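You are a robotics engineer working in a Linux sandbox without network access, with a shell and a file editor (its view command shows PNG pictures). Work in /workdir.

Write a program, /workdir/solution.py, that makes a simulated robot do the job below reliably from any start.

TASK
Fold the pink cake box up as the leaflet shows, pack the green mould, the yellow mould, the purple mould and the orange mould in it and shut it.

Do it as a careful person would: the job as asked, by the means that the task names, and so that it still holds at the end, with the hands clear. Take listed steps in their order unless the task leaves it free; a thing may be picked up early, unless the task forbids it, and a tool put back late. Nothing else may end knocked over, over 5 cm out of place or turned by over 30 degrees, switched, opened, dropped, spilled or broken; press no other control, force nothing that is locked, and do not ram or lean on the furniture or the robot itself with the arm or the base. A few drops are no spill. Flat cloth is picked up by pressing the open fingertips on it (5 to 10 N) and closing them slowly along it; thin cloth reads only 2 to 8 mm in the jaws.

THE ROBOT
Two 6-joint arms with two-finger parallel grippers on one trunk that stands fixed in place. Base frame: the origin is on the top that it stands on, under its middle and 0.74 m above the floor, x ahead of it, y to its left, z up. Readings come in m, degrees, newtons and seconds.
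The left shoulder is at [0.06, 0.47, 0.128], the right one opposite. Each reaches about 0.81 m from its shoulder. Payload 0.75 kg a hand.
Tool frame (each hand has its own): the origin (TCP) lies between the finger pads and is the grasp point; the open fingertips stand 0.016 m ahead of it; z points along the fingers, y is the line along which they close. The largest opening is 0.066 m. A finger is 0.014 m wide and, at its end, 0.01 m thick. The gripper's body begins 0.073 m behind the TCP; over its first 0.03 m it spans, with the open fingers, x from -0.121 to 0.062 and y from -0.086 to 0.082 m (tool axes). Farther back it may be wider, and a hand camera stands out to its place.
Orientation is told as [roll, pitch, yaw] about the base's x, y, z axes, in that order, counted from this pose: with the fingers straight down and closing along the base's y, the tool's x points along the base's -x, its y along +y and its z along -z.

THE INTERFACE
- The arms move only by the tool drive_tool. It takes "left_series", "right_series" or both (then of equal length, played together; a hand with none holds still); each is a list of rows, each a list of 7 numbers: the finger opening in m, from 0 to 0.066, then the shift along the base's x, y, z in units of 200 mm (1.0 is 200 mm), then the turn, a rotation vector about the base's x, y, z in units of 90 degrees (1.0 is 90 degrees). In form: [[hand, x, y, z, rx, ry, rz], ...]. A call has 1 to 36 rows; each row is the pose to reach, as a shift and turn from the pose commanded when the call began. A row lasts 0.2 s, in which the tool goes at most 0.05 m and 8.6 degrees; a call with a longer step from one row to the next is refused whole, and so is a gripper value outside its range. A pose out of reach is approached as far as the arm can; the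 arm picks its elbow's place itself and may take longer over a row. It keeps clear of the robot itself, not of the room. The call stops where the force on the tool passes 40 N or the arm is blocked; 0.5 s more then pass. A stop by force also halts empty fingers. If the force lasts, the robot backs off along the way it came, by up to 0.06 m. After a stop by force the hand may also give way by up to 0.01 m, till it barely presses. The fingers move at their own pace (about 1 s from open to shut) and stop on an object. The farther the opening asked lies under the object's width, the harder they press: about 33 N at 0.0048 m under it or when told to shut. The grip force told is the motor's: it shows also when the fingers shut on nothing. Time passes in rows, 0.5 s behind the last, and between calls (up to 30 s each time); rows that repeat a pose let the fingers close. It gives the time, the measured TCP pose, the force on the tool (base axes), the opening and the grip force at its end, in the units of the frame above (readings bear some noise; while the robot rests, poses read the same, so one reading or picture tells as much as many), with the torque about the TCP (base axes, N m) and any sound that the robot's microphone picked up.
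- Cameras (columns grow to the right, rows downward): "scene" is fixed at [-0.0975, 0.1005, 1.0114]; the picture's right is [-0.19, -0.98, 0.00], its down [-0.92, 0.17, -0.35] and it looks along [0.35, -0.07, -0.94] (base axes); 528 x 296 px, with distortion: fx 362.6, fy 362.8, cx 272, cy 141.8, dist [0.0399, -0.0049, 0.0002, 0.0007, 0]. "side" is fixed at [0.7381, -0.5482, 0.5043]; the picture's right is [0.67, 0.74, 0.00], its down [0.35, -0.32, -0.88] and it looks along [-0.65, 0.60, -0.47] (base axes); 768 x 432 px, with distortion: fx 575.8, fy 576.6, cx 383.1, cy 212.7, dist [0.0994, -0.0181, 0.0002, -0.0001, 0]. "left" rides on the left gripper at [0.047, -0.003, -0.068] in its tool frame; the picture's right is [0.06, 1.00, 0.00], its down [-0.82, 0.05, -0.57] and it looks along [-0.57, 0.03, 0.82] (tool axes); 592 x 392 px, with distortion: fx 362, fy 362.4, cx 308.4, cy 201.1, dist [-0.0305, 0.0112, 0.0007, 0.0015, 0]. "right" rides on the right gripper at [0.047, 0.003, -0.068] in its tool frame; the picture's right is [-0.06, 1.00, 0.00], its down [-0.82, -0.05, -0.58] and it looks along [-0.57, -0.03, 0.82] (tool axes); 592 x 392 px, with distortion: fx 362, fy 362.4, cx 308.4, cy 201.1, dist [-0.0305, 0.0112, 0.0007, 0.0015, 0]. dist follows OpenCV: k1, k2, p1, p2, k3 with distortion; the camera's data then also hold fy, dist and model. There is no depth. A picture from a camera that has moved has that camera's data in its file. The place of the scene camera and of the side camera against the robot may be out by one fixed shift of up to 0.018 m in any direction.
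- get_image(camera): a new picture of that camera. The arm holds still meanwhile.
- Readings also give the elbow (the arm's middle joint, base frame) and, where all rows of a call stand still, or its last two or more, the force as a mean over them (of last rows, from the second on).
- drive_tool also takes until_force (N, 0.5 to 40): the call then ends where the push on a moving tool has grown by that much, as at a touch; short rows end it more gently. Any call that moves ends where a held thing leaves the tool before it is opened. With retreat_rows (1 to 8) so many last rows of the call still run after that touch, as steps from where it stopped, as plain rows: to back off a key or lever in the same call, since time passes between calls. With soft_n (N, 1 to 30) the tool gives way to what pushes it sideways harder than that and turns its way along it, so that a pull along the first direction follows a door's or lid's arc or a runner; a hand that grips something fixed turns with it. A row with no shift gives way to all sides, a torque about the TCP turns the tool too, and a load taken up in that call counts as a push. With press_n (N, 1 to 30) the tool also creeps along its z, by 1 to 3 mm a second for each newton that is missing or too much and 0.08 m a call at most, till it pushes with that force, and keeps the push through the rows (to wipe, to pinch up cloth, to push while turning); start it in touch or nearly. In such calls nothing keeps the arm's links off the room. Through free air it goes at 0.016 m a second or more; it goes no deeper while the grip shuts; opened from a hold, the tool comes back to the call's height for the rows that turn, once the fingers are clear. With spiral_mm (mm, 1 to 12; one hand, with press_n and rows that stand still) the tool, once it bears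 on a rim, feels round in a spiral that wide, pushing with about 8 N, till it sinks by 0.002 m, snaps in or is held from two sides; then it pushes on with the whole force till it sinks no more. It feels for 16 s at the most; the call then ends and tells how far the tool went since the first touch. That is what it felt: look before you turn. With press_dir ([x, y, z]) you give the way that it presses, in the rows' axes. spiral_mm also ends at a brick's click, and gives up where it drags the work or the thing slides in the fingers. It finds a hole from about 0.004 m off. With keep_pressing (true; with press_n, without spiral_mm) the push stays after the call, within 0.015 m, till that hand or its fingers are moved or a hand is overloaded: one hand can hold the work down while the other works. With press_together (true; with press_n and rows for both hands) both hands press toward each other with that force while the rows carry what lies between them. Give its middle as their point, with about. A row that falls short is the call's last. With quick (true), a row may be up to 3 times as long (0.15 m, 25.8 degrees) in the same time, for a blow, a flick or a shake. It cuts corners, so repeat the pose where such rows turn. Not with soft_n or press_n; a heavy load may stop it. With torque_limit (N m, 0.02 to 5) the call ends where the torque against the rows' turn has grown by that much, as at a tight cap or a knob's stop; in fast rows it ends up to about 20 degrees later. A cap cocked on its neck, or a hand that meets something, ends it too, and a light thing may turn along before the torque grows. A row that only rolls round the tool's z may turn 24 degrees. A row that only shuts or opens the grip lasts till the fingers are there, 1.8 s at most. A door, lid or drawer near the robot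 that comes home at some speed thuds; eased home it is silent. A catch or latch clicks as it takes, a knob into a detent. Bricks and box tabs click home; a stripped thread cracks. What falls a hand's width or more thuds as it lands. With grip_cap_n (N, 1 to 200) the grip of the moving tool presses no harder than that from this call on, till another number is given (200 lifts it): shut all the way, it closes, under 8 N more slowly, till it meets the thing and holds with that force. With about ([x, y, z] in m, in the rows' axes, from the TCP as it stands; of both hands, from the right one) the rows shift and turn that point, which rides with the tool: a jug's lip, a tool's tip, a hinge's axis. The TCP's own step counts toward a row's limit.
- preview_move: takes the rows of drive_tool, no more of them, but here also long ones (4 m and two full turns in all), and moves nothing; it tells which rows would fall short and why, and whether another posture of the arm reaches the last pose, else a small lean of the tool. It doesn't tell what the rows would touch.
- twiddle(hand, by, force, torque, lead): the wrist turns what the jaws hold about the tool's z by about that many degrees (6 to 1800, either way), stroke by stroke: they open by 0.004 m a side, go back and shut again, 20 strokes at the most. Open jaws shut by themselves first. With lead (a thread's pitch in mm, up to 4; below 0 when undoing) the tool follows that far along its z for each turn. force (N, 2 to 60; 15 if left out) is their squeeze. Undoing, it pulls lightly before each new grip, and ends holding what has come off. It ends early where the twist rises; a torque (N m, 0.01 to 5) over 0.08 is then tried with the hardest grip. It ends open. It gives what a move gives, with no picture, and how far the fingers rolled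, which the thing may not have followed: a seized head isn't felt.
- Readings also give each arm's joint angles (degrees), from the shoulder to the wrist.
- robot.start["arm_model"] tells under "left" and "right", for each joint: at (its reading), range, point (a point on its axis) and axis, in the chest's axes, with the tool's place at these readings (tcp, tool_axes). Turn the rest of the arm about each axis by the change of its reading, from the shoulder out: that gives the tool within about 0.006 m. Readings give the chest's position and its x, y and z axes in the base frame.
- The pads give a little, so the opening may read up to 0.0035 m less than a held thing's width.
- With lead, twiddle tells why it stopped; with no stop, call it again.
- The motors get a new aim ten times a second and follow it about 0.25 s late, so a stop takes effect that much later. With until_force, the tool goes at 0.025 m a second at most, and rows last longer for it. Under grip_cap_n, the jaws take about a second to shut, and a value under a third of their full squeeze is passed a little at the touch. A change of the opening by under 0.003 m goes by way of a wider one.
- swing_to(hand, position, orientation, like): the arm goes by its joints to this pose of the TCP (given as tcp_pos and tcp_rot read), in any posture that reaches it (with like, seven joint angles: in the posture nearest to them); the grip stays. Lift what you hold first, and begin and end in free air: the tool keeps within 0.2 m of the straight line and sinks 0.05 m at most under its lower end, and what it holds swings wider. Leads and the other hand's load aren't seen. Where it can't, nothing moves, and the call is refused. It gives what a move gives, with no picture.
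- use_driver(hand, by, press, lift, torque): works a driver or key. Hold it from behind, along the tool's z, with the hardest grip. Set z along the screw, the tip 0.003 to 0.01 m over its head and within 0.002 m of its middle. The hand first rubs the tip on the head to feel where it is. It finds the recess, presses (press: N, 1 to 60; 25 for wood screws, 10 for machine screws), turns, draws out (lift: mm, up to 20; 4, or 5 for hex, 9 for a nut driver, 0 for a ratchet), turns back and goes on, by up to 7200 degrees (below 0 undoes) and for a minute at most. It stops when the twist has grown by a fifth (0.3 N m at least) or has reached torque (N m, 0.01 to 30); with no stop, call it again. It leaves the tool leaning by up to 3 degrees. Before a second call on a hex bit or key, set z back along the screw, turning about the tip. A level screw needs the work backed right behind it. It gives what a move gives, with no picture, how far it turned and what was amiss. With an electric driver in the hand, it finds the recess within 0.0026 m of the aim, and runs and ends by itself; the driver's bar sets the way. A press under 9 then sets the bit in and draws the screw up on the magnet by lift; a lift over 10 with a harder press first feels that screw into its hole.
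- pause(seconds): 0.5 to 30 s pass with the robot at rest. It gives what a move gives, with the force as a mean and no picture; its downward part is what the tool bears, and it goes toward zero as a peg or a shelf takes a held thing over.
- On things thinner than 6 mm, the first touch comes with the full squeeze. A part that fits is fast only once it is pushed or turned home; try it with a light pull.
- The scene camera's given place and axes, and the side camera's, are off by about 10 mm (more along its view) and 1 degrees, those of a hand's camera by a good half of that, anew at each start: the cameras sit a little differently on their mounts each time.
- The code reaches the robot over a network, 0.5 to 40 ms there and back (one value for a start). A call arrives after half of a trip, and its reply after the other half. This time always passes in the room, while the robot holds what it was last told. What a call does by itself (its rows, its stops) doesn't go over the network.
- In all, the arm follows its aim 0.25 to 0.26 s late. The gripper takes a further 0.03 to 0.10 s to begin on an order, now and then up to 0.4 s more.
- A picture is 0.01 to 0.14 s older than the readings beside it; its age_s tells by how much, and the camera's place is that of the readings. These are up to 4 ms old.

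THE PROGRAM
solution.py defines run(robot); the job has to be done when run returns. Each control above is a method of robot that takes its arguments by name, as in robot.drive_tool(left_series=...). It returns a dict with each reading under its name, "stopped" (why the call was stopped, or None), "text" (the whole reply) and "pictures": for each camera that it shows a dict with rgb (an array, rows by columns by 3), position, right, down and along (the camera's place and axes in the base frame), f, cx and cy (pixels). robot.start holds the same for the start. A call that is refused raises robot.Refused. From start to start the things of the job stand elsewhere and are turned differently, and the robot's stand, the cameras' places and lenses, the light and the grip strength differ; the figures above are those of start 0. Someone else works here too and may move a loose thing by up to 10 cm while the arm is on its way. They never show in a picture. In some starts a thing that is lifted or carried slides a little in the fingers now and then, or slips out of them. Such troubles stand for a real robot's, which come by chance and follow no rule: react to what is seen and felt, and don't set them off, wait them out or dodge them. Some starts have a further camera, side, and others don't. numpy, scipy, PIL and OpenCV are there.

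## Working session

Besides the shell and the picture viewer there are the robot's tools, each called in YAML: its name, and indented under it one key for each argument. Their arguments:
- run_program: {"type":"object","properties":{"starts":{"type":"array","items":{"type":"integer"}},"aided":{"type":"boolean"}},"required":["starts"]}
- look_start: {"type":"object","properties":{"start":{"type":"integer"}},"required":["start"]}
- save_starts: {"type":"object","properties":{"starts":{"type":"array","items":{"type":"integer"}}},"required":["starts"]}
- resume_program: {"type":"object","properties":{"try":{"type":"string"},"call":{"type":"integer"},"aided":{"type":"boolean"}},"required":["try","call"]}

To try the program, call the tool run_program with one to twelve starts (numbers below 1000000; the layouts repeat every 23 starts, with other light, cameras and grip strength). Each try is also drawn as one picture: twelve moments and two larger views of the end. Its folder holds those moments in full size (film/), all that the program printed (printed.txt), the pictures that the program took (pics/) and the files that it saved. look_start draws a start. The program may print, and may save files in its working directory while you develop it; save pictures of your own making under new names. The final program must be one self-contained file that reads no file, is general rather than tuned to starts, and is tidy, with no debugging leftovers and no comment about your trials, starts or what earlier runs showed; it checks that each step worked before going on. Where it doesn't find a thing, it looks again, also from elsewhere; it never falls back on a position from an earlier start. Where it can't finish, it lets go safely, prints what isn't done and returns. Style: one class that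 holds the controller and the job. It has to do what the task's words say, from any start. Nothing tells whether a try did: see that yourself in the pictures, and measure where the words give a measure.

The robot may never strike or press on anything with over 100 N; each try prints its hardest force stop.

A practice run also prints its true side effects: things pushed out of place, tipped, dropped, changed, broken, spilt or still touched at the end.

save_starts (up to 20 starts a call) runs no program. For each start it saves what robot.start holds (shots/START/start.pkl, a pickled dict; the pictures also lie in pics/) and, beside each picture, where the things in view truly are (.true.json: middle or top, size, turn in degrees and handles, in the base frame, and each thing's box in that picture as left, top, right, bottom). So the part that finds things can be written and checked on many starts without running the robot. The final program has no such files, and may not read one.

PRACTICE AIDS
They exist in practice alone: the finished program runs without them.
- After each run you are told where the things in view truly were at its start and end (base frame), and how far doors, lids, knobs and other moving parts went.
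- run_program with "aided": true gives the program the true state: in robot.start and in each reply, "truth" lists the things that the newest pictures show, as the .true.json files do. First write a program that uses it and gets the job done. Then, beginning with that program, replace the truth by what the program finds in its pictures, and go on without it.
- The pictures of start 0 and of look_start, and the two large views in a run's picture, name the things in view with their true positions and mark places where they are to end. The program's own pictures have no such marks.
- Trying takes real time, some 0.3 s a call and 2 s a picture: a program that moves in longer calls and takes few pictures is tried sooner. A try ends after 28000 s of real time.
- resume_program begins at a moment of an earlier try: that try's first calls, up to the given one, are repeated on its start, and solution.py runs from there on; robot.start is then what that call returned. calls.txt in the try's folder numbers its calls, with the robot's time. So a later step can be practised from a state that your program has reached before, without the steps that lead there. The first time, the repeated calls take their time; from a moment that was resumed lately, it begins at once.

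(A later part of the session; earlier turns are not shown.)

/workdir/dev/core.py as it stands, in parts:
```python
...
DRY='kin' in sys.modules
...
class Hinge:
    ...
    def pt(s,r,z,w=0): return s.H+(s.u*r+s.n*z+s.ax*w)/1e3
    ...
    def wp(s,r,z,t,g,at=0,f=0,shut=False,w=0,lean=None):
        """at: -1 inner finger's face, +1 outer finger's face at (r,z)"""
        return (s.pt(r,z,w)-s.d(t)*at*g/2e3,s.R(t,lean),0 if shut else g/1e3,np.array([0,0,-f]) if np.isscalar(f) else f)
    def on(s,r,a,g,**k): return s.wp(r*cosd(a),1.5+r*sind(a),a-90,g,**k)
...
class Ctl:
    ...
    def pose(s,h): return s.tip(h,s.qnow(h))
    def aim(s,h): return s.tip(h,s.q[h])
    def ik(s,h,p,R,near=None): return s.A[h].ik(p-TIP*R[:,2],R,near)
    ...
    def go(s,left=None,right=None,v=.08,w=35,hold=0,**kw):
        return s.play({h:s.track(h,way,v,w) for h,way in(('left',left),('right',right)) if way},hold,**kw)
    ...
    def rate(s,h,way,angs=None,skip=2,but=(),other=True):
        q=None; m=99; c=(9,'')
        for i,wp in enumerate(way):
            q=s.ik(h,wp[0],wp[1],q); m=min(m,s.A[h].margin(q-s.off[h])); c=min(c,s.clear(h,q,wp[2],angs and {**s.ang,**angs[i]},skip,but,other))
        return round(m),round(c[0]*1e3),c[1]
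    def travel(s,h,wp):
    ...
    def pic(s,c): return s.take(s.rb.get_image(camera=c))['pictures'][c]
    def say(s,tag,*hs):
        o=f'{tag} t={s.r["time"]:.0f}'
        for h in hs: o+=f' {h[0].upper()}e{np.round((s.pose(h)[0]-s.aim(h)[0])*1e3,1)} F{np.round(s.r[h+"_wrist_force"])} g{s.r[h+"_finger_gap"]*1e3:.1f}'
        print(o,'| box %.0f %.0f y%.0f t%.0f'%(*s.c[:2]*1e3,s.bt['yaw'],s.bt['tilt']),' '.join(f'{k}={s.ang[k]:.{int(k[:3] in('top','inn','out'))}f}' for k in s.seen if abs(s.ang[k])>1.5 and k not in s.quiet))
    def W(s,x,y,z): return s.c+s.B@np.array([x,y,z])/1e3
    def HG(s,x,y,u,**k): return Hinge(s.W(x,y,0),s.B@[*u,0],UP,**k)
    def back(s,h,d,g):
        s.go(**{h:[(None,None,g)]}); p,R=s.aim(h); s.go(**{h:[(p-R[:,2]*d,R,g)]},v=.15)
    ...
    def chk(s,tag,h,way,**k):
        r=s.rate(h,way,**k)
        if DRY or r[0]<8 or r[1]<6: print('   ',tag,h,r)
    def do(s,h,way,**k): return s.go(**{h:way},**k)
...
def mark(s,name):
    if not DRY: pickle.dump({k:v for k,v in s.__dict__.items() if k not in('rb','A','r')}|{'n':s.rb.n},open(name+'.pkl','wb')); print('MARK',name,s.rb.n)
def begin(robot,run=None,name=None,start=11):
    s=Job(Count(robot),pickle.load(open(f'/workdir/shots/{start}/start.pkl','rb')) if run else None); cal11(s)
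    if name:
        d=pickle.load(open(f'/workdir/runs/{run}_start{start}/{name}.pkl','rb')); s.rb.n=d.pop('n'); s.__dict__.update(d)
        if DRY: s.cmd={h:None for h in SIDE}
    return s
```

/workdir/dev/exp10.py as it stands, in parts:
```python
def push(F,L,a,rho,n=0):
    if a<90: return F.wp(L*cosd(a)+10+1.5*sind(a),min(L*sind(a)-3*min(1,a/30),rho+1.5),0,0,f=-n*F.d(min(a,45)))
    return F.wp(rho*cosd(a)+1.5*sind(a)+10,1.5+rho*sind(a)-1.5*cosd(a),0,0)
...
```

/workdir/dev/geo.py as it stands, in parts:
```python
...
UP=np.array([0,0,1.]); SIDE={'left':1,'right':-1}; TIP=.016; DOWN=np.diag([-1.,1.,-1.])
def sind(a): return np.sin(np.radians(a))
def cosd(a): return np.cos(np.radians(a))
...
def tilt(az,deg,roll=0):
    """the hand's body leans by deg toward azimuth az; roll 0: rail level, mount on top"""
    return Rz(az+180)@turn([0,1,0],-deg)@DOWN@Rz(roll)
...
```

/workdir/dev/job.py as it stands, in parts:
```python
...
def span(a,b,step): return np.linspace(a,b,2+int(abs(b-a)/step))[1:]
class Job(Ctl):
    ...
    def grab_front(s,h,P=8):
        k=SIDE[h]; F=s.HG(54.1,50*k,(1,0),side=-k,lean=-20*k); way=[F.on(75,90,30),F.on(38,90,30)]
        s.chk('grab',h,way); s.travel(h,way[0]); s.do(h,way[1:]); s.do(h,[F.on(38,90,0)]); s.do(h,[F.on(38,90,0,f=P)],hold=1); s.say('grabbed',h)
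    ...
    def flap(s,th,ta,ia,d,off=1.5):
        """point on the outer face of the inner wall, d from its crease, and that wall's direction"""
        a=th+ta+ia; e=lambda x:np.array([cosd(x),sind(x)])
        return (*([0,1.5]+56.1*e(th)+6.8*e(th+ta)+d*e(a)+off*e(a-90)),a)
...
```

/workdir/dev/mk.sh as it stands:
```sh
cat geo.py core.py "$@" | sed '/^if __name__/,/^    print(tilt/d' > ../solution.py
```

View /workdir/tmp/v.png

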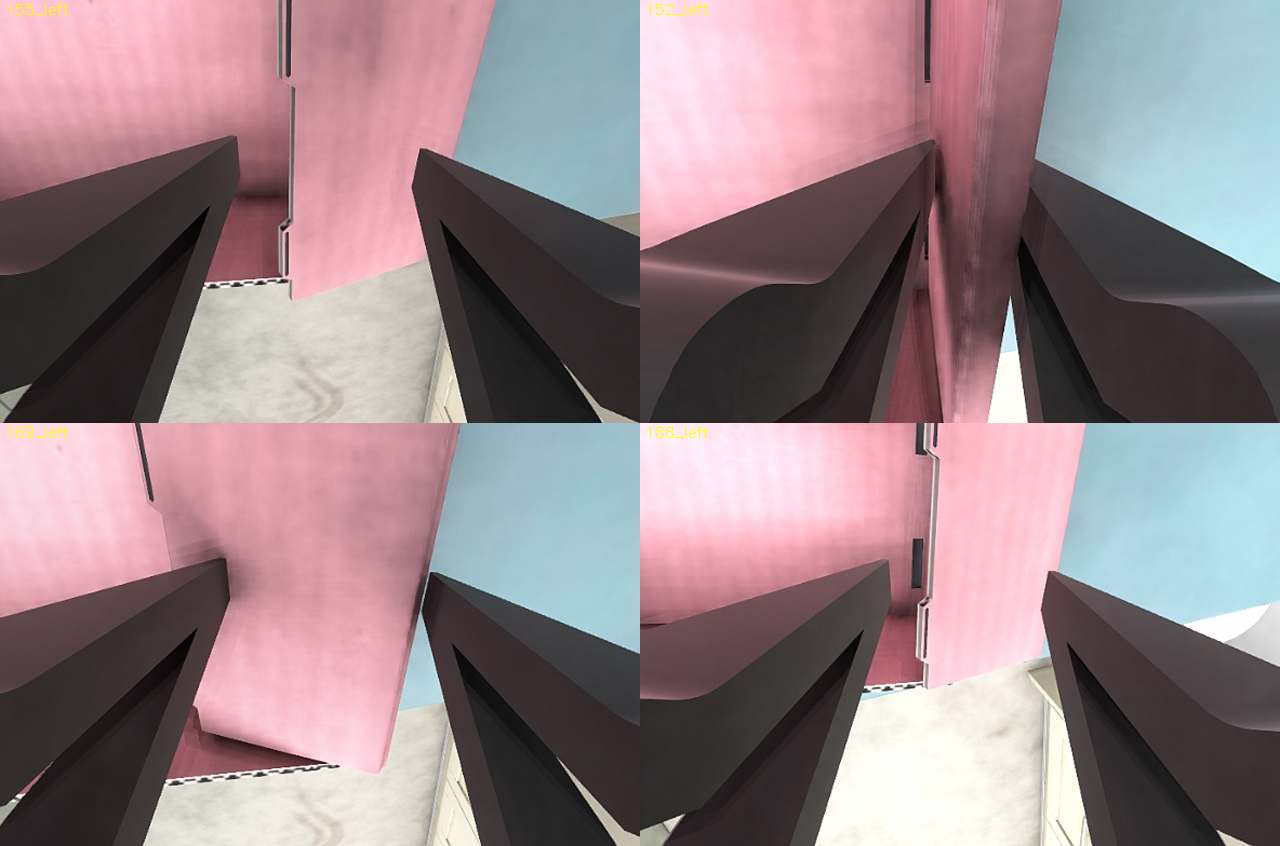

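```bash
cd /workdir/dev; cat > e13.py <<'E'
def run(robot):
    s=begin(robot,'044','squeezed'); print(s.c,s.ang); p,Q=s.aim(L); print(s.B.T@(p-s.c)*1e3,(s.B.T@Q).round(2)); out=[]
    s.gap[L]=.014
    for x in(-45,-35,45):
      for az in range(150,390,10):
        for t in range(30,85,10):
            for roll in range(0,360,30):
                Q=s.B@tilt(az,t,roll); p=s.W(x,104,62+(7*abs(cosd(roll))+10*abs(sind(roll)))*sind(t))
                m,c,w=s.rate(R,[(p,Q,0)],but=['top+','inner+','outer+'],skip=1)
                if m>5: out.append((c,m,w,x,az,t,roll))
    for o in sorted(out)[::-1][:20]: print(o)
E
sh mk.sh job.py e13.py; python3 dry.py
```

```text
[ 0.241 -0.139  0.   ] {'inner-': 0.3, 'fear-': -11.2, 'top-': 0.6, 'outer-': 0.2, 'inner+': 115.6, 'bear-': 87.2, 'top+': 64.2, 'front': 91.5, 'fear+': 89.9, 'wing-': 0.1, 'back': 0.0, 'lid': 1.0, 'tuck': -0.0, 'outer+': 90.5, 'bear+': 87.4, 'wing+': 0.7}
[ -0.24373869 111.34634116  13.19820945] [[-1.    0.   -0.  ]
 [ 0.    0.98  0.21]
 [ 0.    0.21 -0.98]]
(1, 10, 'hand', -45, 150, 70, 0)
(1, 9, 'hand', -45, 150, 70, 300)
(0, 37, 'front', 45, 300, 80, 120)
(0, 32, 'hand', -45, 200, 80, 0)
(0, 27, 'hand', -45, 210, 80, 0)
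(0, 22, 'front', 45, 290, 80, 300)
(0, 21, 'hand', -45, 220, 80, 0)
(0, 16, 'hand', -45, 150, 60, 180)
(0, 16, 'front', 45, 300, 80, 300)
(0, 15, 'hand', -35, 160, 80, 0)
(0, 14, 'wing+', -45, 160, 80, 270)
(0, 14, 'wing+', -45, 160, 80, 90)
(0, 9, 'hand', -45, 150, 70, 270)
(0, 9, 'hand', -45, 150, 70, 90)
(-1, 45, 'hand', -45, 230, 80, 270)
(-1, 45, 'hand', -45, 230, 80, 90)
(-1, 41, 'hand', 45, 290, 80, 30)
(-1, 41, 'hand', -45, 210, 80, 90)
(-1, 37, 'hand', -45, 200, 80, 270)
(-1, 37, 'hand', -45, 200, 80, 90)
0 0
```

```bash
cd /workdir/dev; cat > e13.py <<'E'
def run(robot):
    s=begin(robot,'037','flap'); print(s.c,s.ang); out=[]; s.ang.update({'outer+':90,'top+':60,'inner+':0})
    for back in(0,90):
      s.ang['back']=back; out=[]; s.c=np.array([.245,-.137,0]) if not back else np.array([.24,-.06,0])
      for xa,azA,tA,rA in product((20,),(90,60),(30,40),(90,180,270)):
        Q=s.B@tilt(azA,tA,rA); p=s.W(xa,108,60); s.q[L]=s.ik(L,p,Q); s.gap[L]=0; ma=s.rate(L,[(p,Q,0)],but=['top+','inner+','outer+'],other=False)
        for xb,azB,tB,rB in product((0,-15),(270,290),(20,30),(0,90,180,270)):
            Q=s.B@tilt(azB,tB,rB); m,c,w=s.rate(R,[(s.W(xb,y,z),Q,0) for y,z in((65,90),(58,50),(92,14))],but=['top+','inner+','outer+'],skip=2)
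            out.append((min(c,ma[1],m,ma[0]),ma,m,c,w,(xa,azA,tA,rA),(xb,azB,tB,rB)))
      for o in sorted(out)[::-1][:14]: print(o)
      print()
E
sh mk.sh job.py e13.py; python3 dry.py
```

```text
[ 0.245 -0.137  0.   ] {'inner-': 0.3, 'fear-': -11.2, 'top-': 0.7, 'outer-': 0.1, 'inner+': 1.4, 'bear-': 87.2, 'top+': 31.9, 'front': 87.8, 'fear+': 88.3, 'wing-': 0.1, 'back': -0.0, 'lid': 1.0, 'tuck': -0.0, 'outer+': 44.8, 'bear+': 87.4, 'wing+': 0.7}
(15, (36, 19, 'front'), 18, 15, 'hand', (20, 60, 40, 270), (-15, 270, 30, 270))
(15, (36, 19, 'front'), 18, 15, 'hand', (20, 60, 40, 270), (-15, 270, 30, 90))
(13, (36, 22, 'front'), 18, 13, 'fear+', (20, 60, 40, 180), (-15, 270, 30, 180))
(13, (36, 19, 'front'), 18, 13, 'hand', (20, 60, 40, 270), (-15, 270, 30, 180))
(12, (32, 28, 'front'), 19, 12, 'hand', (20, 90, 40, 270), (0, 270, 30, 270))
(12, (32, 28, 'front'), 19, 12, 'hand', (20, 90, 40, 270), (0, 270, 30, 90))
(12, (32, 28, 'front'), 18, 12, 'hand', (20, 90, 40, 270), (-15, 270, 30, 270))
(12, (32, 28, 'front'), 18, 12, 'hand', (20, 90, 40, 270), (-15, 270, 30, 90))
(12, (13, 28, 'front'), 19, 12, 'hand', (20, 90, 40, 90), (0, 270, 30, 270))
(12, (13, 28, 'front'), 19, 12, 'hand', (20, 90, 40, 90), (0, 270, 30, 90))
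(12, (13, 28, 'front'), 18, 12, 'hand', (20, 90, 40, 90), (-15, 270, 30, 270))
(12, (13, 28, 'front'), 18, 12, 'hand', (20, 90, 40, 90), (-15, 270, 30, 90))
(10, (36, 23, 'front'), 18, 10, 'hand', (20, 60, 30, 180), (-15, 270, 30, 180))
(10, (36, 19, 'front'), 19, 10, 'hand', (20, 60, 40, 270), (0, 270, 30, 270))

(1, (47, 23, 'front'), 20, 1, 'tuck', (20, 60, 30, 180), (-15, 270, 30, 180))
(1, (47, 23, 'front'), 13, 1, 'tuck', (20, 60, 30, 180), (-15, 270, 20, 180))
(1, (47, 19, 'front'), 20, 1, 'tuck', (20, 60, 30, 270), (-15, 270, 30, 180))
(1, (46, 22, 'front'), 23, 1, 'tuck', (20, 60, 40, 180), (0, 270, 30, 90))
(1, (46, 22, 'front'), 22, 1, 'tuck', (20, 60, 40, 180), (-15, 270, 30, 0))
(1, (46, 22, 'front'), 20, 1, 'tuck', (20, 60, 40, 180), (-15, 270, 30, 180))
(1, (46, 22, 'front'), 13, 1, 'tuck', (20, 60, 40, 180), (-15, 270, 20, 180))
(1, (46, 19, 'front'), 23, 1, 'tuck', (20, 60, 40, 270), (0, 270, 30, 90))
(1, (46, 19, 'front'), 20, 1, 'tuck', (20, 60, 40, 270), (-15, 270, 30, 180))
(1, (46, 19, 'front'), 13, 1, 'tuck', (20, 60, 40, 270), (-15, 270, 20, 180))
(1, (37, 4, 'wing+'), 20, 1, 'tuck', (20, 90, 30, 180), (-15, 270, 30, 180))
(1, (32, 9, 'wing+'), 23, 1, 'tuck', (20, 90, 40, 270), (0, 270, 30, 90))
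(1, (32, 9, 'wing+'), 20, 1, 'tuck', (20, 90, 40, 270), (-15, 270, 30, 180))
(1, (32, 6, 'wing+'), 23, 1, 'tuck', (20, 90, 40, 180), (0, 270, 30, 90))

0 0
```

```bash
cd /workdir/dev; cat > e13.py <<'E'
def cap(s,k,t=40,x=18):
    h=HAND[k]; F=s.HG(x,108.2*k,(0,k),side=k)
    def P(th,ta,f=0): r,z,a=s.flap(th,ta,0,4); return F.wp(r+10*cosd(t),z-10*sind(t),-t,0,f=f)
    a=P(45,32); way=[(a[0]+F.u*.02,*a[1:]),a]+[P(th,32) for th in(60,75,90)]+[P(90,50),P(90,50,-7*UP-2*F.u)]
    s.chk('cap',h,way,but=['top+','inner+','outer+']); s.travel(h,way[0]); s.do(h,way[1:5],v=.06); s.say('outer',h); s.do(h,way[5:]); s.say('capped',h)
def sweep(s,k,t=25,x=-12):
    h=HAND[-k]; F=s.HG(x,108.2*k,(0,k)); Q=s.B@tilt(-90*k,t,180); e=np.array([cosd(t),sind(t)])
    def P(a,N=0,Z=0,dz=0):
        ta=np.interp(a,[140,200,250,270],[50,75,82,72]); r,z,_=s.flap(90,ta,a-90-ta,40 if a>180+t else 50); r,z=np.array([r,z])+(-7 if a>180+t else 7)*e
        return (F.pt(r,z+dz),Q,0,N*F.u-Z*UP)
    way=[P(140,dz=20)]+[P(a) for a in span(130,270,10)]
    s.chk('sweep',h,way,but=['top+','inner+','outer+']); s.travel(h,way[0]); s.say('above',L,R)
    for A in((140,155,170,185,200),(210,220,230),(240,250),(257,),(264,),(270,)):
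        s.do(h,[P(a,2*(a>200),2) for a in A],v=.05); s.say(f'a {A[-1]}',L,R)
    mark(s,'swept')
    for N,Z in((5,2),(8,2),(8,6),(8,10),(4,10)):
        s.do(h,[P(270,N,Z)],hold=1); s.say(f'push {N} {Z}',L,R)
    mark(s,'pushed'); s.pic('right'); s.pic('left')
def run(robot):
    s=begin(robot,'037','flap'); s.quiet=('fear-','bear-','bear+','lid')
    s.grab_front(R) if s.gap[R]>0 else 0
    cap(s,1); s.back(R,.05,.03); s.pic('scene'); s.say('let go',L); mark(s,'capped')
    if DRY: s.ang.update({'outer+':90,'top+':50})
    sweep(s,1)
E
sh mk.sh job.py e13.py; python3 dry.py | grep -v ' t='; sed -n 95,103p ../runs/037_start11/calls.txt; grep -n -B3 -A3 'MARK flap' ../runs/037_start11/printed.txt | cut -c1-200
```

```text
    grab right (34, 11, 'front')
    cap left (31, 29, 'front')
  !! travel clearance left (np.float64(-0.012644710395877879), 'inner+')
    sweep right (23, 3, 'hand')
29.899999999999988 23
95 287.7 s drive_tool
96 289.6 s drive_tool
97 294.4 s drive_tool
98 296.4 s drive_tool
99 297.1 s drive_tool
100 298.2 s drive_tool
101 299.1 s drive_tool
102 303.9 s drive_tool
103 307.3 s drive_tool
7-under t=290 Le[ 1.2  0.9 -2.8] F[-5.  6.  1.] g0.0 Re[ 0.4 -4.2 -2.6] F[ 0. -2. 14.] g2.2 | box 245 -137 y83 t0 front=90 fear+=88 bear+=87 outer+=13 top+=6 inner+=6 fear-=-11 bear-=87
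8-pushed t=294 Le[1.3 0.7 2.2] F[-6. 16.  1.] g0.0 Re[ 0.3 -4.2 -2.7] F[ 0. -2. 15.] g2.2 | box 245 -137 y83 t0 front=90 fear+=91 bear+=87 outer+=90 top+=68 inner+=11 fear-=-11 bear-=87
9-free t=297 Le[1.2 0.8 1.9] F[-1.  1. -5.] g0.0 | box 245 -137 y83 t0 front=90 fear+=88 outer+=45 top+=32 inner+=2 fear-=-11 bear-=87
10:MARK flap 101
11-    hold left (24, 0, 'fear+')
12-ear t=312 Re[ 1.3  0.4 -3. ] F[-2.  3.  0.] g2.0 | box 245 -137 y83 t0 front=88 fear+=88 bear+=87 outer+=45 top+=32 inner+=1 bear-=91
13-swing t=313 Re[-0.9  0.9 -1.9] F[ -1.   5. -10.] g1.9 | box 245 -137 y83 t0 front=88 back=18 fear+=88 bear+=87 outer+=45 top+=32 bear-=90
```

```bash
cd /workdir/dev; sed -i 's/def cap(s,k,t=40,x=18)/def cap(s,k,t=40,x=24)/; s/def sweep(s,k,t=25,x=-12)/def sweep(s,k,t=28,x=-16)/; s/(a\[0\]+F.u\*.02,\*a\[1:\])/(a[0]+F.u*.035,*a[1:])/' e13.py; sh mk.sh job.py e13.py; python3 dry.py | grep -v ' t='; python3 - <<'E'
import pickle,numpy as np,sys
sys.path.insert(0,'.')
d=pickle.load(open('/workdir/runs/037_start11/flap.pkl','rb')); print(d['gap'],{h:np.degrees(q).round() for h,q in d['q'].items()})
E
```

```text
    grab right (34, 11, 'front')
    cap left (31, 26, 'front')
  !! travel clearance left (np.float64(-0.0002870552750924571), 'inner+')
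    sweep right (20, 8, 'hand')
30.69999999999999 23
{'left': np.float64(0.0), 'right': np.float64(0.03)} {'left': array([62., 18., 83.,  6., 71., 55.]), 'right': array([ 40.,  -6., 124.,  18.,  48., 125.])}
```

resume_program:
  try: "037_start11"
  call: 101
  aided: true

```text
start 11: the program ran to its end; ended at 327 s after 24 calls; force stops 0; side effects: cake box right side is still touched; cake box right inner is still touched; picture: runs/046_start11/film.png
truly, at the start (base frame, m): pink cake box middle [0.222, -0.118, 0.002], turned 89.0 degrees; mould middle [0.07, 0.339, 0.02], turned -129.0 degrees; pink cake box inside top [0.218, -0.118, 0.003], turned 89.0 degrees; mould middle [0.017, 0.274, 0.02], turned -122.0 degrees; mould middle [0.135, 0.286, 0.02], turned -115.0 degrees; mould middle [0.083, 0.221, 0.02], turned -108.0 degrees; pink cake box left inner wall middle [0.218, -0.317, 0.002], turned to 0.0 degrees (shut 90.0, open 0.0); pink cake box left front ear middle [0.3, -0.248, 0.002], turned to -0.0 degrees (shut 90.0, open 0.0); pink cake box left wall top middle [0.218, -0.286, 0.002], turned to 0.0 degrees (shut 90.0, open 0.0); pink cake box left outer wall middle [0.219, -0.255, 0.002], turned to -0.0 degrees (shut 90.0, open 0.0); small white board middle [0.076, 0.28, 0.005], turned -129.0 degrees; pink cake box right inner wall middle [0.226, 0.08, 0.002], turned to 0.0 degrees (shut 90.0, open 0.0); pink cake box left back ear middle [0.139, -0.245, 0.002], turned to 0.0 degrees (shut 90.0, open 0.0); pink cake box right wall top middle [0.225, 0.05, 0.002], turned to 0.0 degrees (shut 90.0, open 0.0); pink cake box front wall middle [0.304, -0.12, 0.002], turned to -0.0 degrees (shut 90.0, open 0.0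); pink cake box right front ear middle [0.305, 0.009, 0.002], turned to -0.0 degrees (shut 90.0, open 0.0)
truly, at the end (base frame, m): pink cake box middle [0.22, -0.118, 0.002], turned 66.0 degrees; mould middle [0.07, 0.339, 0.02], turned -129.0 degrees; mould middle [0.017, 0.274, 0.02], turned -122.0 degrees; mould middle [0.083, 0.221, 0.02], turned -108.0 degrees; pink cake box right inner wall middle [0.257, -0.035, 0.031], turned to 61.2 degrees (shut 90.0, open 0.0); pink cake box right wall top middle [0.263, -0.023, 0.057], turned to 97.1 degrees (shut 90.0, open 0.0); pink cake box right outer wall middle [0.264, -0.019, 0.03], turned to 90.4 degrees (shut 90.0, open 0.0); pink cake box right back ear middle [0.19, 0.012, 0.025], turned to 87.4 degrees (shut 90.0, open 0.0); pink cake box front wall middle [0.27, -0.14, 0.029], turned to 88.3 degrees (shut 90.0, open 0.0); pink cake box back wall middle [0.145, -0.084, 0.002], turned to 0.0 degrees (shut 90.0, open 0.0); pink cake box right lid wing middle [0.12, 0.057, 0.002], turned to 1.1 degrees (shut 90.0, open 0.0); pink cake box lid middle [0.072, -0.051, 0.002], turned to -0.0 degrees (shut 90.0, open 0.0); pink cake box left back ear middle [0.103, -0.181, 0.025], turned to 87.2 degrees (shut 90.0, open 0.0); pink cake box left outer wall middle [0.164, -0.242, 0.002], turned to 0.0 degrees (shut 90.0, open 0.0); pink cake box left front ear middle [0.221, -0.259, 0.028], turned to -11.2 degrees (shut 90.0, open 0.0); pink cake box tuck flap middle [0.002, -0.019, 0.002], turned to -0.0 degrees (shut 90.0, open 0.0)
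truly, parts that move: pink cake box left inner wall turns from 90 (shut) to 0 (open) degrees: 0 at the start, 0 to 0.3 on the way, 0.3 at the end; pink cake box left front ear turns from 90 (shut) to 0 (open) degrees: -0 at the start, -11.2 to -0 on the way, -11.2 at the end; pink cake box left wall top turns from 90 (shut) to 0 (open) degrees: 0 at the start, 0 to 0.7 on the way, 0.6 at the end; pink cake box left outer wall turns from 90 (shut) to 0 (open) degrees: -0 at the start, -0 to 0.1 on the way, 0 at the end; pink cake box right inner wall turns from 90 (shut) to 0 (open) degrees: 0 at the start, 0 to 61.2 on the way, 61.2 at the end; pink cake box left back ear turns from 90 (shut) to 0 (open) degrees: 0 at the start, 0 to 87.2 on the way, 87.2 at the end; pink cake box right wall top turns from 90 (shut) to 0 (open) degrees: 0 at the start, 0 to 100.2 on the way, 97.1 at the end; pink cake box front wall turns from 90 (shut) to 0 (open) degrees: -0 at the start, -0 to 90.2 on the way, 88.3 at the end
 ] F[2. 1. 9.] g2.6 | box 241 -136 y83 t0 front=90 fear+=88 outer+=44.4 top+=31.8
  !! travel clearance left (np.float64(-0.0010799158097710253), 'inner+')
outer t=311 Le[0.  0.3 1.9] F[-6. 10.  2.] g0.0 | box 241 -136 y83 t0 front=90 fear+=89 outer+=85.1 top+=34.6
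capped t=312 Le[-0.3 -2.   2. ] F[-3.  7.  7.] g0.0 | box 241 -136 y83 t0 front=90 fear+=89 outer+=87.5 top+=49.2
let go t=314 Le[-0.4 -2.3  2. ] F[-3.  6.  7.] g0.0 | box 241 -136 y83 t0 front=89 fear+=89 outer+=87.8 top+=49.4
MARK capped 111
above t=316 Le[-0.4 -2.4  2. ] F[-3.  6.  7.] g0.0 Re[-1.2 -1.4 -2.3] F[-3. -6. -1.] g0.3 | box 241 -136 y83 t0 front=89 fear+=89 outer+=87.9 top+=49.4
a 200 t=318 Le[-0.6 -1.5 -2.3] F[-1.  3.  4.] g0.0 Re[-1.5 -2.8 -1.7] F[0. 1. 5.] g0.3 | box 241 -136 y83 t0 front=88 fear+=90 outer+=90.4 top+=98.0 inner+=9.4
a 230 t=320 Le[-0.6 -1.5 -2.5] F[-1.  3.  5.] g0.0 Re[-0.6 -0.1 -0.6] F[-4. -8.  4.] g0.3 | box 241 -136 y83 t0 front=88 fear+=90 outer+=90.4 top+=100.2 inner+=36.2
a 250 t=321 Le[-0.6 -1.5 -2.5] F[-0.  3.  5.] g0.0 Re[-1.1 -0.1 -0.9] F[ -4. -10.   2.] g0.3 | box 241 -136 y83 t0 front=88 fear+=90 outer+=90.4 top+=100.0 inner+=57.3
a 257 t=321 Le[ 0.9 -0.4 -2.8] F[0. 3. 7.] g0.0 Re[-0.5 -2.2  0.1] F[ -7. -16.   8.] g0.3 | box 240 -134 y81 t0 front=88 fear+=90 outer+=90.4 top+=98.9 inner+=58.8
a 264 t=322 Le[ 3.2  1.3 -2.7] F[0. 5. 8.] g0.0 Re[-0.1 -3.1  0.4] F[ -7. -18.   9.] g0.3 | box 235 -130 y77 t0 front=88 fear+=90 outer+=90.4 top+=98.7 inner+=59.1
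a 270 t=323 Le[ 5.3  2.5 -2.8] F[1. 5. 8.] g0.0 Re[ 0.2 -3.5  0.3] F[ -6. -20.   9.] g0.3 | box 229 -126 y73 t0 front=88 fear+=90 outer+=90.4 top+=98.4 inner+=59.4
MARK swept 118
push 5 2 t=324 Le[ 6.4  2.7 -2.8] F[2. 5. 9.] g0.0 Re[ 0.8 -1.7  0.2] F[ -4. -16.   9.] g0.3 | box 227 -123 y71 t0 front=88 fear+=90 outer+=90.4 top+=97.9 inner+=60.1
push 8 2 t=325 Le[ 8.4  3.8 -2.6] F[1. 6. 8.] g0.0 Re[1.6 2.1 0.1] F[ -5. -12.   5.] g0.3 | box 220 -118 y66 t0 front=88 fear+=90 outer+=90.4 top+=97.2 inner+=60.9
push 8 6 t=326 Le[ 8.4  3.8 -2.7] F[2. 6. 8.] g0.0 Re[1.6 2.1 0. ] F[ -5. -16.   6.] g0.3 | box 220 -118 y66 t0 front=88 fear+=90 outer+=90.4 top+=97.2 inner+=61.0
push 8 10 t=326 Le[ 8.4  3.8 -2.7] F[2. 6. 8.] g0.0 Re[1.8 2.1 0. ] F[-2. -9. 10.] g0.3 | box 220 -118 y66 t0 front=88 fear+=90 outer+=90.4 top+=97.2 inner+=61.0
push 4 10 t=327 Le[ 8.4  3.8 -2.6] F[2. 6. 7.] g0.0 Re[ 0.2  0.6 -3.1] F[-1. -2.  8.] g0.3 | box 220 -118 y66 t0 front=88 fear+=90 outer+=90.4 top+=97.1 inner+=61.2
MARK pushed 123
```

```bash
cd /workdir/dev; cat > e14.py <<'E'
def run(robot):
    s=begin(robot,'046','capped'); out=[]
    for xb,azB,tB,rB in product((10,20),(230,240,250,260,270),(25,32,40),range(0,360,30)):
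        Q=s.B@tilt(azB,tB,rB); m,c,w=s.rate(R,[(s.W(xb,y,z),Q,0) for y,z in((60,100),(52,52),(92,14))],but=['top+','inner+','outer+'],skip=2)
        out.append((min(c,m),m,c,w,(xb,azB,tB,rB)))
    for o in sorted(out)[::-1][:14]: print(o)
E
sh mk.sh job.py e14.py; python3 dry.py
```

```text
(15, 15, 16, 'fear+', (10, 230, 40, 240))
(15, 15, 16, 'fear+', (10, 230, 40, 60))
(14, 15, 14, 'fear+', (10, 230, 40, 270))
(12, 15, 12, 'fear+', (10, 230, 40, 30))
(12, 14, 12, 'fear+', (20, 230, 40, 240))
(12, 14, 12, 'fear+', (20, 230, 40, 60))
(12, 12, 14, 'fear+', (10, 260, 32, 90))
(12, 12, 13, 'front', (10, 260, 32, 270))
(11, 17, 11, 'front', (10, 270, 32, 270))
(11, 17, 11, 'front', (10, 270, 32, 90))
(11, 15, 11, 'fear+', (10, 230, 40, 300))
(11, 13, 11, 'hand', (10, 240, 32, 270))
(11, 13, 11, 'hand', (10, 240, 32, 90))
(11, 12, 11, 'fear+', (10, 260, 32, 180))
0 0
```

```bash
cd /workdir/dev; cat > e14.py <<'E'
def run(robot):
    s=begin(robot,'046','capped'); s.quiet=('fear-','bear-','bear+','lid','front','fear+'); k=1; t=32
    h=R; F=s.HG(12,108.2*k,(0,k)); Q=s.B@tilt(260,t,180); e=np.array([cosd(t),sind(t)])
    def P(a,N=0,Z=0,dz=0):
        ta=np.interp(a,[140,200,250,270],[50,75,75,70]); r,z,_=s.flap(90,ta,a-90-ta,39 if a>180+t else 50); r,z=np.array([r,z])+(-8 if a>180+t else 8)*e
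        return (F.pt(r,z+dz),Q,0,N*F.u-Z*UP)
    pa,Qa=s.aim(L)
    def both(way,N): s.go(right=way,left=[(pa,Qa,0,-7*UP-(2+N)*F.u)],v=.05)
    way=[P(140,dz=20)]+[P(a) for a in span(130,270,10)]
    s.chk('sweep',h,way,but=['top+','inner+','outer+']); s.travel(h,way[0]); s.say('above',L,R)
    for A,N,U in(((140,155,170),0,0),((185,200),0,0),((210,220,230),2,2),((240,),3,4),((250,),4,4),((257,),4,4),((264,),4,4),((270,),4,4)):
        both([P(a,N,-U,U) for a in A],N*.5); s.say(f'a {A[-1]}',L,R)
    mark(s,'swept')
    for N,Z in((6,0),(6,4),(6,8),(4,8),(2,8)):
        both([P(270,N,Z)],N*.5); s.say(f'push {N} {Z}',L,R)
    mark(s,'pushed'); s.pic('right'); s.pic('left')
E
sh mk.sh job.py e14.py; python3 dry.py | grep -v ' t='
```

```text
    sweep right (12, 10, 'hand')
17.999999999999996 16
```

resume_program:
  try: "046_start11"
  call: 111
  aided: true

```text
start 11: the program ran to its end; ended at 328 s after 16 calls; force stops 0; side effects: cake box right side is still touched; cake box right roll is still touched; cake box right inner is still touched; picture: runs/047_start11/film.png
truly, at the start (base frame, m): pink cake box middle [0.222, -0.118, 0.002], turned 89.0 degrees; mould middle [0.07, 0.339, 0.02], turned -129.0 degrees; pink cake box inside top [0.218, -0.118, 0.003], turned 89.0 degrees; mould middle [0.017, 0.274, 0.02], turned -122.0 degrees; mould middle [0.135, 0.286, 0.02], turned -115.0 degrees; mould middle [0.083, 0.221, 0.02], turned -108.0 degrees; pink cake box left inner wall middle [0.218, -0.317, 0.002], turned to 0.0 degrees (shut 90.0, open 0.0); pink cake box left front ear middle [0.3, -0.248, 0.002], turned to -0.0 degrees (shut 90.0, open 0.0); pink cake box left wall top middle [0.218, -0.286, 0.002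], turned to 0.0 degrees (shut 90.0, open 0.0); pink cake box left outer wall middle [0.219, -0.255, 0.002], turned to -0.0 degrees (shut 90.0, open 0.0); small white board middle [0.076, 0.28, 0.005], turned -129.0 degrees; pink cake box right inner wall middle [0.226, 0.08, 0.002], turned to 0.0 degrees (shut 90.0, open 0.0); pink cake box left back ear middle [0.139, -0.245, 0.002], turned to 0.0 degrees (shut 90.0, open 0.0); pink cake box right wall top middle [0.225, 0.05, 0.002], turned to 0.0 degrees (shut 90.0, open 0.0); pink cake box front wall middle [0.304, -0.12, 0.002], turned to -0.0 degrees (shut 90.0, open 0.0); pink cake box right front ear middle [0.305, 0.009, 0.002], turned to -0.0 degrees (shut 90.0, open 0.0)
truly, at the end (base frame, m): pink cake box middle [0.245, -0.13, 0.002], turned 80.0 degrees; mould middle [0.07, 0.339, 0.02], turned -129.0 degrees; mould middle [0.017, 0.274, 0.02], turned -122.0 degrees; mould middle [0.083, 0.221, 0.02], turned -108.0 degrees; pink cake box right inner wall middle [0.26, -0.04, 0.031], turned to 60.2 degrees (shut 90.0, open 0.0); pink cake box right wall top middle [0.262, -0.027, 0.057], turned to 98.0 degrees (shut 90.0, open 0.0); pink cake box right outer wall middle [0.263, -0.023, 0.03], turned to 90.3 degrees (shut 90.0, open 0.0); pink cake box front wall middle [0.298, -0.139, 0.029], turned to 88.6 degrees (shut 90.0, open 0.0); pink cake box right back ear middle [0.183, -0.011, 0.025], turned to 87.4 degrees (shut 90.0, open 0.0); pink cake box back wall middle [0.164, -0.116, 0.002], turned to 0.0 degrees (shut 90.0, open 0.0); pink cake box right lid wing middle [0.104, 0.014, 0.002], turned to 1.1 degrees (shut 90.0, open 0.0); pink cake box lid middle [0.084, -0.102, 0.002], turned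 to -0.0 degrees (shut 90.0, open 0.0); pink cake box left back ear middle [0.147, -0.22, 0.025], turned to 87.2 degrees (shut 90.0, open 0.0); pink cake box left front ear middle [0.281, -0.266, 0.028], turned to -11.2 degrees (shut 90.0, open 0.0); pink cake box left outer wall middle [0.221, -0.264, 0.002], turned to 0.0 degrees (shut 90.0, open 0.0); pink cake box left wall top middle [0.216, -0.295, 0.002], turned to 0.6 degrees (shut 90.0, open 0.0)
truly, parts that move: pink cake box left inner wall turns from 90 (shut) to 0 (open) degrees: 0 at the start, 0 to 0.3 on the way, 0.3 at the end; pink cake box left front ear turns from 90 (shut) to 0 (open) degrees: -0 at the start, -11.2 to -0 on the way, -11.2 at the end; pink cake box left wall top turns from 90 (shut) to 0 (open) degrees: 0 at the start, 0 to 0.7 on the way, 0.6 at the end; pink cake box left outer wall turns from 90 (shut) to 0 (open) degrees: -0 at the start, -0 to 0.1 on the way, 0 at the end; pink cake box right inner wall turns from 90 (shut) to 0 (open) degrees: 0 at the start, 0 to 60.2 on the way, 60.2 at the end; pink cake box left back ear turns from 90 (shut) to 0 (open) degrees: 0 at the start, 0 to 87.2 on the way, 87.2 at the end; pink cake box right wall top turns from 90 (shut) to 0 (open) degrees: 0 at the start, 0 to 100.2 on the way, 98 at the end; pink cake box front wall turns from 90 (shut) to 0 (open) degrees: -0 at the start, -0 to 90.2 on the way, 88.6 at the end
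above t=317 Le[-0.4 -2.5  2. ] F[-2.  5.  7.] g0.0 Re[-0.8  0.4 -1.3] F[-3. -7. -1.] g0.0 | box 241 -136 y83 t0 outer+=88.0 top+=49.4
a 170 t=318 Le[-0.9 -1.9 -1.9] F[-1.  2.  5.] g0.0 Re[-0.4  1.3  0.2] F[0. 2. 4.] g0.0 | box 241 -136 y83 t0 outer+=90.4 top+=68.8 inner+=9.4
a 200 t=320 Le[-0.9 -1.7 -2.4] F[0. 2. 5.] g0.0 Re[0.2 0.1 0.5] F[1. 0. 5.] g0.0 | box 241 -136 y83 t0 outer+=90.4 top+=96.3 inner+=9.8
a 230 t=321 Le[-0.8 -1.4 -2.4] F[-2.  4.  6.] g0.0 Re[1.1 2.5 4.5] F[ -4. -10.   4.] g0.0 | box 241 -136 y83 t0 outer+=90.4 top+=100.2 inner+=30.7
a 240 t=322 Le[-0.6 -1.3 -2.5] F[-3.  6.  5.] g0.0 Re[1.7 2.8 4.3] F[ -5. -12.   1.] g0.0 | box 241 -136 y83 t0 outer+=90.4 top+=99.9 inner+=41.8
a 250 t=322 Le[-0.3 -1.4 -2.6] F[-0.  4.  6.] g0.0 Re[2.1 3.6 4.5] F[ -4. -12.   1.] g0.0 | box 242 -136 y83 t0 outer+=90.4 top+=98.9 inner+=57.0
a 257 t=323 Le[ 0.9 -0.8 -2.6] F[1. 6. 8.] g0.0 Re[2.8 1.2 5.5] F[ -9. -21.   5.] g0.0 | box 242 -135 y82 t0 outer+=90.4 top+=98.8 inner+=58.9
a 264 t=324 Le[ 3.3  0.9 -2.7] F[1. 7. 9.] g0.0 Re[ 4.1 -1.6  6.1] F[-10. -28.  10.] g0.0 | box 243 -133 y82 t0 outer+=90.4 top+=98.8 inner+=59.0
a 270 t=324 Le[ 7.1  2.9 -2.7] F[ 2.  9. 10.] g0.0 Re[ 6.9 -3.4  6.3] F[-10. -28.  12.] g0.0 | box 244 -130 y80 t0 outer+=90.3 top+=98.7 inner+=59.2
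MARK swept 120
push 6 0 t=325 Le[ 7.7  3.5 -2.7] F[ 1. 12. 10.] g0.0 Re[ 7.6 -2.4 10.1] F[ -5. -22.  22.] g0.0 | box 244 -130 y80 t0 outer+=90.3 top+=98.8 inner+=59.2
push 6 4 t=326 Le[ 7.8  3.6 -2.7] F[-1. 12. 11.] g0.0 Re[ 7.9 -2.4 10.1] F[ -7. -21.  21.] g0.0 | box 245 -130 y80 t0 outer+=90.2 top+=98.7 inner+=59.3
push 6 8 t=327 Le[ 7.8  3.6 -2.7] F[ 1. 12. 10.] g0.0 Re[ 7.6 -3.   9.7] F[ -5. -22.  22.] g0.0 | box 245 -130 y80 t0 outer+=90.2 top+=98.6 inner+=59.4
push 4 8 t=328 Le[ 7.9  3.6 -2.6] F[ 4.  6. 11.] g0.0 Re[ 7.6 -3.   9.2] F[ -2. -14.  25.] g0.0 | box 245 -130 y80 t0 outer+=90.2 top+=98.6 inner+=59.5
push 2 8 t=328 Le[ 7.8  3.5 -2.6] F[ 4.  5. 10.] g0.0 Re[ 7.  -5.2  4.8] F[  1. -12.  20.] g0.0 | box 245 -130 y80 t0 outer+=90.3 top+=98.1 inner+=60.1
MARK pushed 125
```

```bash
cd /workdir; sed -n '/^def /,$p' runs/044_start11/solution.py | tail -28 | cut -c1-260; grep -n 'def run' -A16 runs/041_start11/solution.py | cut -c1-240; cut -c1-200 runs/041_start11/printed.txt
```

```text
    def roll(s,k):
        h=HAND[k]; F=s.HG(6,108.2*k,(0,k),side=k,lean=10*k)
        def P(th,ta):
            r,z,a=s.flap(th,ta,ta,28); return F.wp(r+10,z,0,64,-1)
        def D(b,d,out):
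            r,z,a=s.flap(90,90,b,d); g=min(64,1.5+out-r); return F.wp(r,z,0,g,-1)
        a=F.wp(92,72,0,64,-1); push=[a]+[P(a,.35*a) for a in(70,80,90)]+[P(90,40),F.wp(-40,63,0,64,-1)]
        down=[D(0,38,18),D(15,38,10),D(30,38,2),D(45,38,0),D(60,38,0),D(75,38,0),D(90,38,0)]
        s.chk('roll',h,push+down,but=[n+SG[k] for n in('outer','top','inner')]); s.travel(h,(a[0]+[0,0,.05],*a[1:]))
        s.do(h,push[:3],v=.06); s.say("mid",h); s.do(h,push[3:],v=.06); s.say("over",h)
        s.do(h,down[:3],v=.03); s.say('30',h); s.do(h,down[3:5],v=.03); s.say('60',h); s.do(h,down[5:],v=.03); s.say('90',h)
        s.do(h,[(None,None,0)],hold=3); s.say('squeezed',h); mark(s,'squeezed')
        s.do(h,[(None,None,.03)]); s.say('opened',h); s.back(h,.07,.03); s.say('away',h)
def run(robot):
    s=begin(robot,'037','flap'); s.pic('scene')
    F=s.HG(54.1,-50,(1,0),side=1,lean=20); s.do(R,[F.on(38,88,30)]); s.do(R,[F.on(38,88,0)]); s.do(R,[F.on(38,92,0,f=8)]); s.say('grabbed',R)
    k=1; h=L; F=s.HG(0,108.2*k,(0,k),side=k,lean=0)
    def P(th,ta):
        r,z,a=s.flap(th,ta,ta,28); return F.wp(r+10,z,0,64,-1)
    def D(b,t,out,f=0):
        r,z,a=s.flap(90,85,b+5,47); g=min(64,(1.5+out-r)*cosd(t)+(58-z)*sind(t)); return F.wp(r,z,t,g,-1,f=f)
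    a=F.wp(92,72,0,64,-1); push=[a]+[P(a,.35*a) for a in(70,80,90)]+[P(90,40),F.wp(-35,70,0,64,-1),F.wp(-52,66,0,64,-1)]
    down=[D(0,0,12),D(15,0,10),D(30,4,3),D(45,8,0),D(60,12,0),D(70,12,0)]
    s.chk('roll',h,push+down,but=[n+SG[k] for n in('outer','top','inner')])
    s.travel(h,(a[0]+[0,0,.05],*a[1:])); s.do(h,push,v=.06); s.say('over',h); mark(s,'over')
    for w in down: s.do(h,[w],v=.03); s.say('down',h)
    mark(s,'down'); w=D(90,12,0); s.do(h,[(*w[:2],0)],hold=4); s.say('squeezed',h); mark(s,'squeezed')
    s.do(h,[(*w[:2],0,-10*UP)],hold=3); s.say('down',h); s.do(h,[(*w[:2],0)]); s.do(L,[(None,None,.04)]); s.say('open'); s.back(L,.06,.04); s.pic('left'); s.say('away'); mark(s,'roll')
344:def run(robot):
345-    s=begin(robot,'037','back'); s.pic('scene'); s.ang['lid']=-20
346-    p,Q=s.aim(L); s.do(L,[(p+[0,0,.06],Q,0)]); s.pic('scene'); s.say('up')
347-    k=1; h=L; F=s.HG(6,108.2*k,(0,k),side=k,lean=10*k)
348-    def P(th,ta):
349-        r,z,a=s.flap(th,ta,ta,28); return F.wp(r+10,z,0,64,-1)
350-    def D(b,d,out):
351-        r,z,a=s.flap(90,90,b,d); g=min(64,1.5+out-r); return F.wp(r,z,0,g,-1)
352-    a=F.wp(92,72,0,64,-1); push=[a]+[P(a,.35*a) for a in(70,80,90)]+[P(90,40),F.wp(-40,63,0,64,-1)]
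353-    down=[D(0,38,18),D(15,38,10),D(30,38,2),D(45,38,0),D(60,38,0),D(75,38,0),D(90,38,0)]
354-    s.travel(h,(a[0]+[0,0,.05],*a[1:])); s.do(h,push+down[:2],v=.06); s.say('15',h); mark(s,'over')
355-    G=s.HG(-54.1,-105,(-1,0)); p,Q=s.aim(R)
356-    for a in(-2,-3.5,-5):
357-        w=arc(p,Q,G.pt(0,1.5),G.ax,a)[-1]; s.do(R,[(*w,-8*UP)],hold=2); s.say(f'back {a}',R)
358-        if s.ang['back']<90: break
359-    for w in down[2:]: s.do(h,[w],v=.03); s.say('down',h)
360-    mark(s,'down')
up t=333 | box 243 -77 y82 t0 back=93 lid=-37 fear+=88 bear+=88 inner+=1 fear-=-11 bear-=92
15 t=343 Le[ 3.4 -1.8 11.4] F[-4. 11.  9.] g54.5 | box 243 -76 y82 t0 fear+=90 bear+=90 outer+=90 top+=71 inner+=22 fear-=-11 bear-=92
MARK over 122
back -2 t=344 Re[ 3.5 -2.2 -1.2] F[2. 0. 8.] g2.1 | box 243 -76 y82 t0 fear+=90 bear+=90 outer+=90 top+=71 inner+=22 fear-=-11 bear-=91
back -3.5 t=345 Re[ 4.1 -2.3 -1.8] F[5. 3. 7.] g2.1 | box 243 -76 y82 t0 fear+=90 bear+=90 outer+=90 top+=70 inner+=29 fear-=-11 bear-=92
back -5 t=346 Re[ 4.7 -2.3 -2.4] F[6. 2. 6.] g2.1 | box 243 -76 y82 t0 fear+=90 bear+=90 outer+=90 top+=75 inner+=26 fear-=-11 bear-=92
down t=347 Le[ 1.9 -2.3  2.8] F[ 3. -2.  5.] g43.9 | box 243 -76 y82 t0 fear+=89 bear+=90 outer+=89 top+=93 inner+=25 fear-=-11 bear-=92
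down t=348 Le[ 0.2 -2.7  2.9] F[ 2. -5.  6.] g36.5 | box 243 -76 y82 t0 fear+=90 bear+=90 outer+=90 top+=99 inner+=33 fear-=-11 bear-=92
down t=349 Le[ 1.8 -2.   5.6] F[  8. -13.   0.] g31.9 | box 243 -77 y81 t0 fear+=90 bear+=90 outer+=90 top+=98 inner+=46 fear-=-11 bear-=92
down t=350 Le[ 2.  -3.6  8.6] F[  6. -11.   4.] g19.7 | box 244 -77 y81 t0 fear+=90 bear+=90 outer+=90 top+=98 inner+=60 fear-=-11 bear-=92
down t=351 Le[ 1.8 -6.4 10.9] F[  7. -12.   4.] g16.8 | box 243 -77 y81 t0 fear+=89 bear+=89 outer+=89 top+=88 inner+=77 fear-=-11 bear-=92
MARK down 130
tight t=352 Le[ 1.8 -6.3 10.9] F[  6. -12.   4.] g16.5 | box 243 -77 y81 t0 fear+=89 bear+=89 outer+=89 top+=87 inner+=77 fear-=-11 bear-=92
tight t=353 Le[ 1.7 -6.3 10.9] F[  5. -10.   4.] g16.6 | box 243 -77 y81 t0 fear+=89 bear+=89 outer+=89 top+=87 inner+=78 fear-=-11 bear-=92
tight t=355 Le[ 1.7 -6.2 10.9] F[  5. -11.   3.] g16.5 | box 243 -77 y81 t0 fear+=89 bear+=89 outer+=89 top+=86 inner+=78 fear-=-11 bear-=92
away t=358 | box 242 -75 y82 t0 back=91 outer+=51 top+=54 inner+=44 fear-=-11 bear-=91
MARK roll 137
```

```bash
cd /workdir/dev; cat > e15.py <<'E'
def run(robot):
    s=begin(robot,'047','pushed'); s.quiet=('fear-','bear-','bear+','lid','fear+')
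    p,Q=s.aim(R); s.do(R,[(p,Q,0),(s.W(12,50,25),Q,0),(s.W(12,30,100),Q,0)]); p,Q=s.aim(L); s.do(L,[(p,Q,0),(p+[0,.04,.02],Q,0),(p+[0,.05,.06],Q,0)]); s.pic('scene'); s.say('free')
    if DRY: s.ang.update({'outer+':52,'top+':57,'inner+':33})
    s.grab_front(R); F=s.HG(54.1,-50,(1,0),side=1,lean=20); s.do(R,[F.on(38,91,0,f=8)])
    k=1; h=L; F=s.HG(0,108.2*k,(0,k),side=k,lean=0); ta,ia=s.ang['top+'],s.ang['inner+']
    def P(th):
        r,z,a=s.flap(th,ta,ia,45); return F.wp(r+5,z,0,64,-1)
    def D(a,t,out,f=0):
        ta=np.interp(a,[180,250],[60,70]); r,z,a=s.flap(90,ta,a-90-ta,47); g=min(64,(1.5+out-r)*cosd(t)+(58-z)*sind(t)); return F.wp(r,z,t,g,-1,f=f)
    a=P(52); push=[(a[0]+[0,0,.02],*a[1:])]+[P(th) for th in span(45,90,10)]
    down=[D(190,0,10),D(205,4,3),D(220,8,0),D(235,10,0),D(245,11,0)]
    s.chk('roll',h,push+down,but=[n+SG[k] for n in('outer','top','inner')])
    s.travel(h,push[0]); s.do(h,push,v=.06); s.say('over',h); mark(s,'over')
    for w in down: s.do(h,[w],v=.03); s.say('down',h)
    mark(s,'down'); w=D(270,11,0); s.do(h,[(*w[:2],0)],hold=4); s.say('squeezed',h); mark(s,'squeezed')
    g=s.r['left_finger_gap']-.003; p=s.pose(h)[0]; Q=w[1]
    s.do(h,[(p,Q,g,-3*UP)],hold=1); s.say('ease',h)
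    for i in range(3):
        s.do(h,[(p,Q,g+x*.0031,-3*UP) for x in np.linspace(i,i+1,9)[1:]]); s.say('ease',h)
    mark(s,'eased'); s.do(L,[(p,Q,.04)]); s.say('open'); s.back(L,.06,.04); s.pic('left'); s.say('away'); mark(s,'roll')
E
sh mk.sh job.py e15.py; python3 dry.py | grep -v ' t='
```

```text
    grab right (33, 12, 'front')
    roll left (11, 5, 'fear+')
  !! joint margin left -7.7
36.0 24
```

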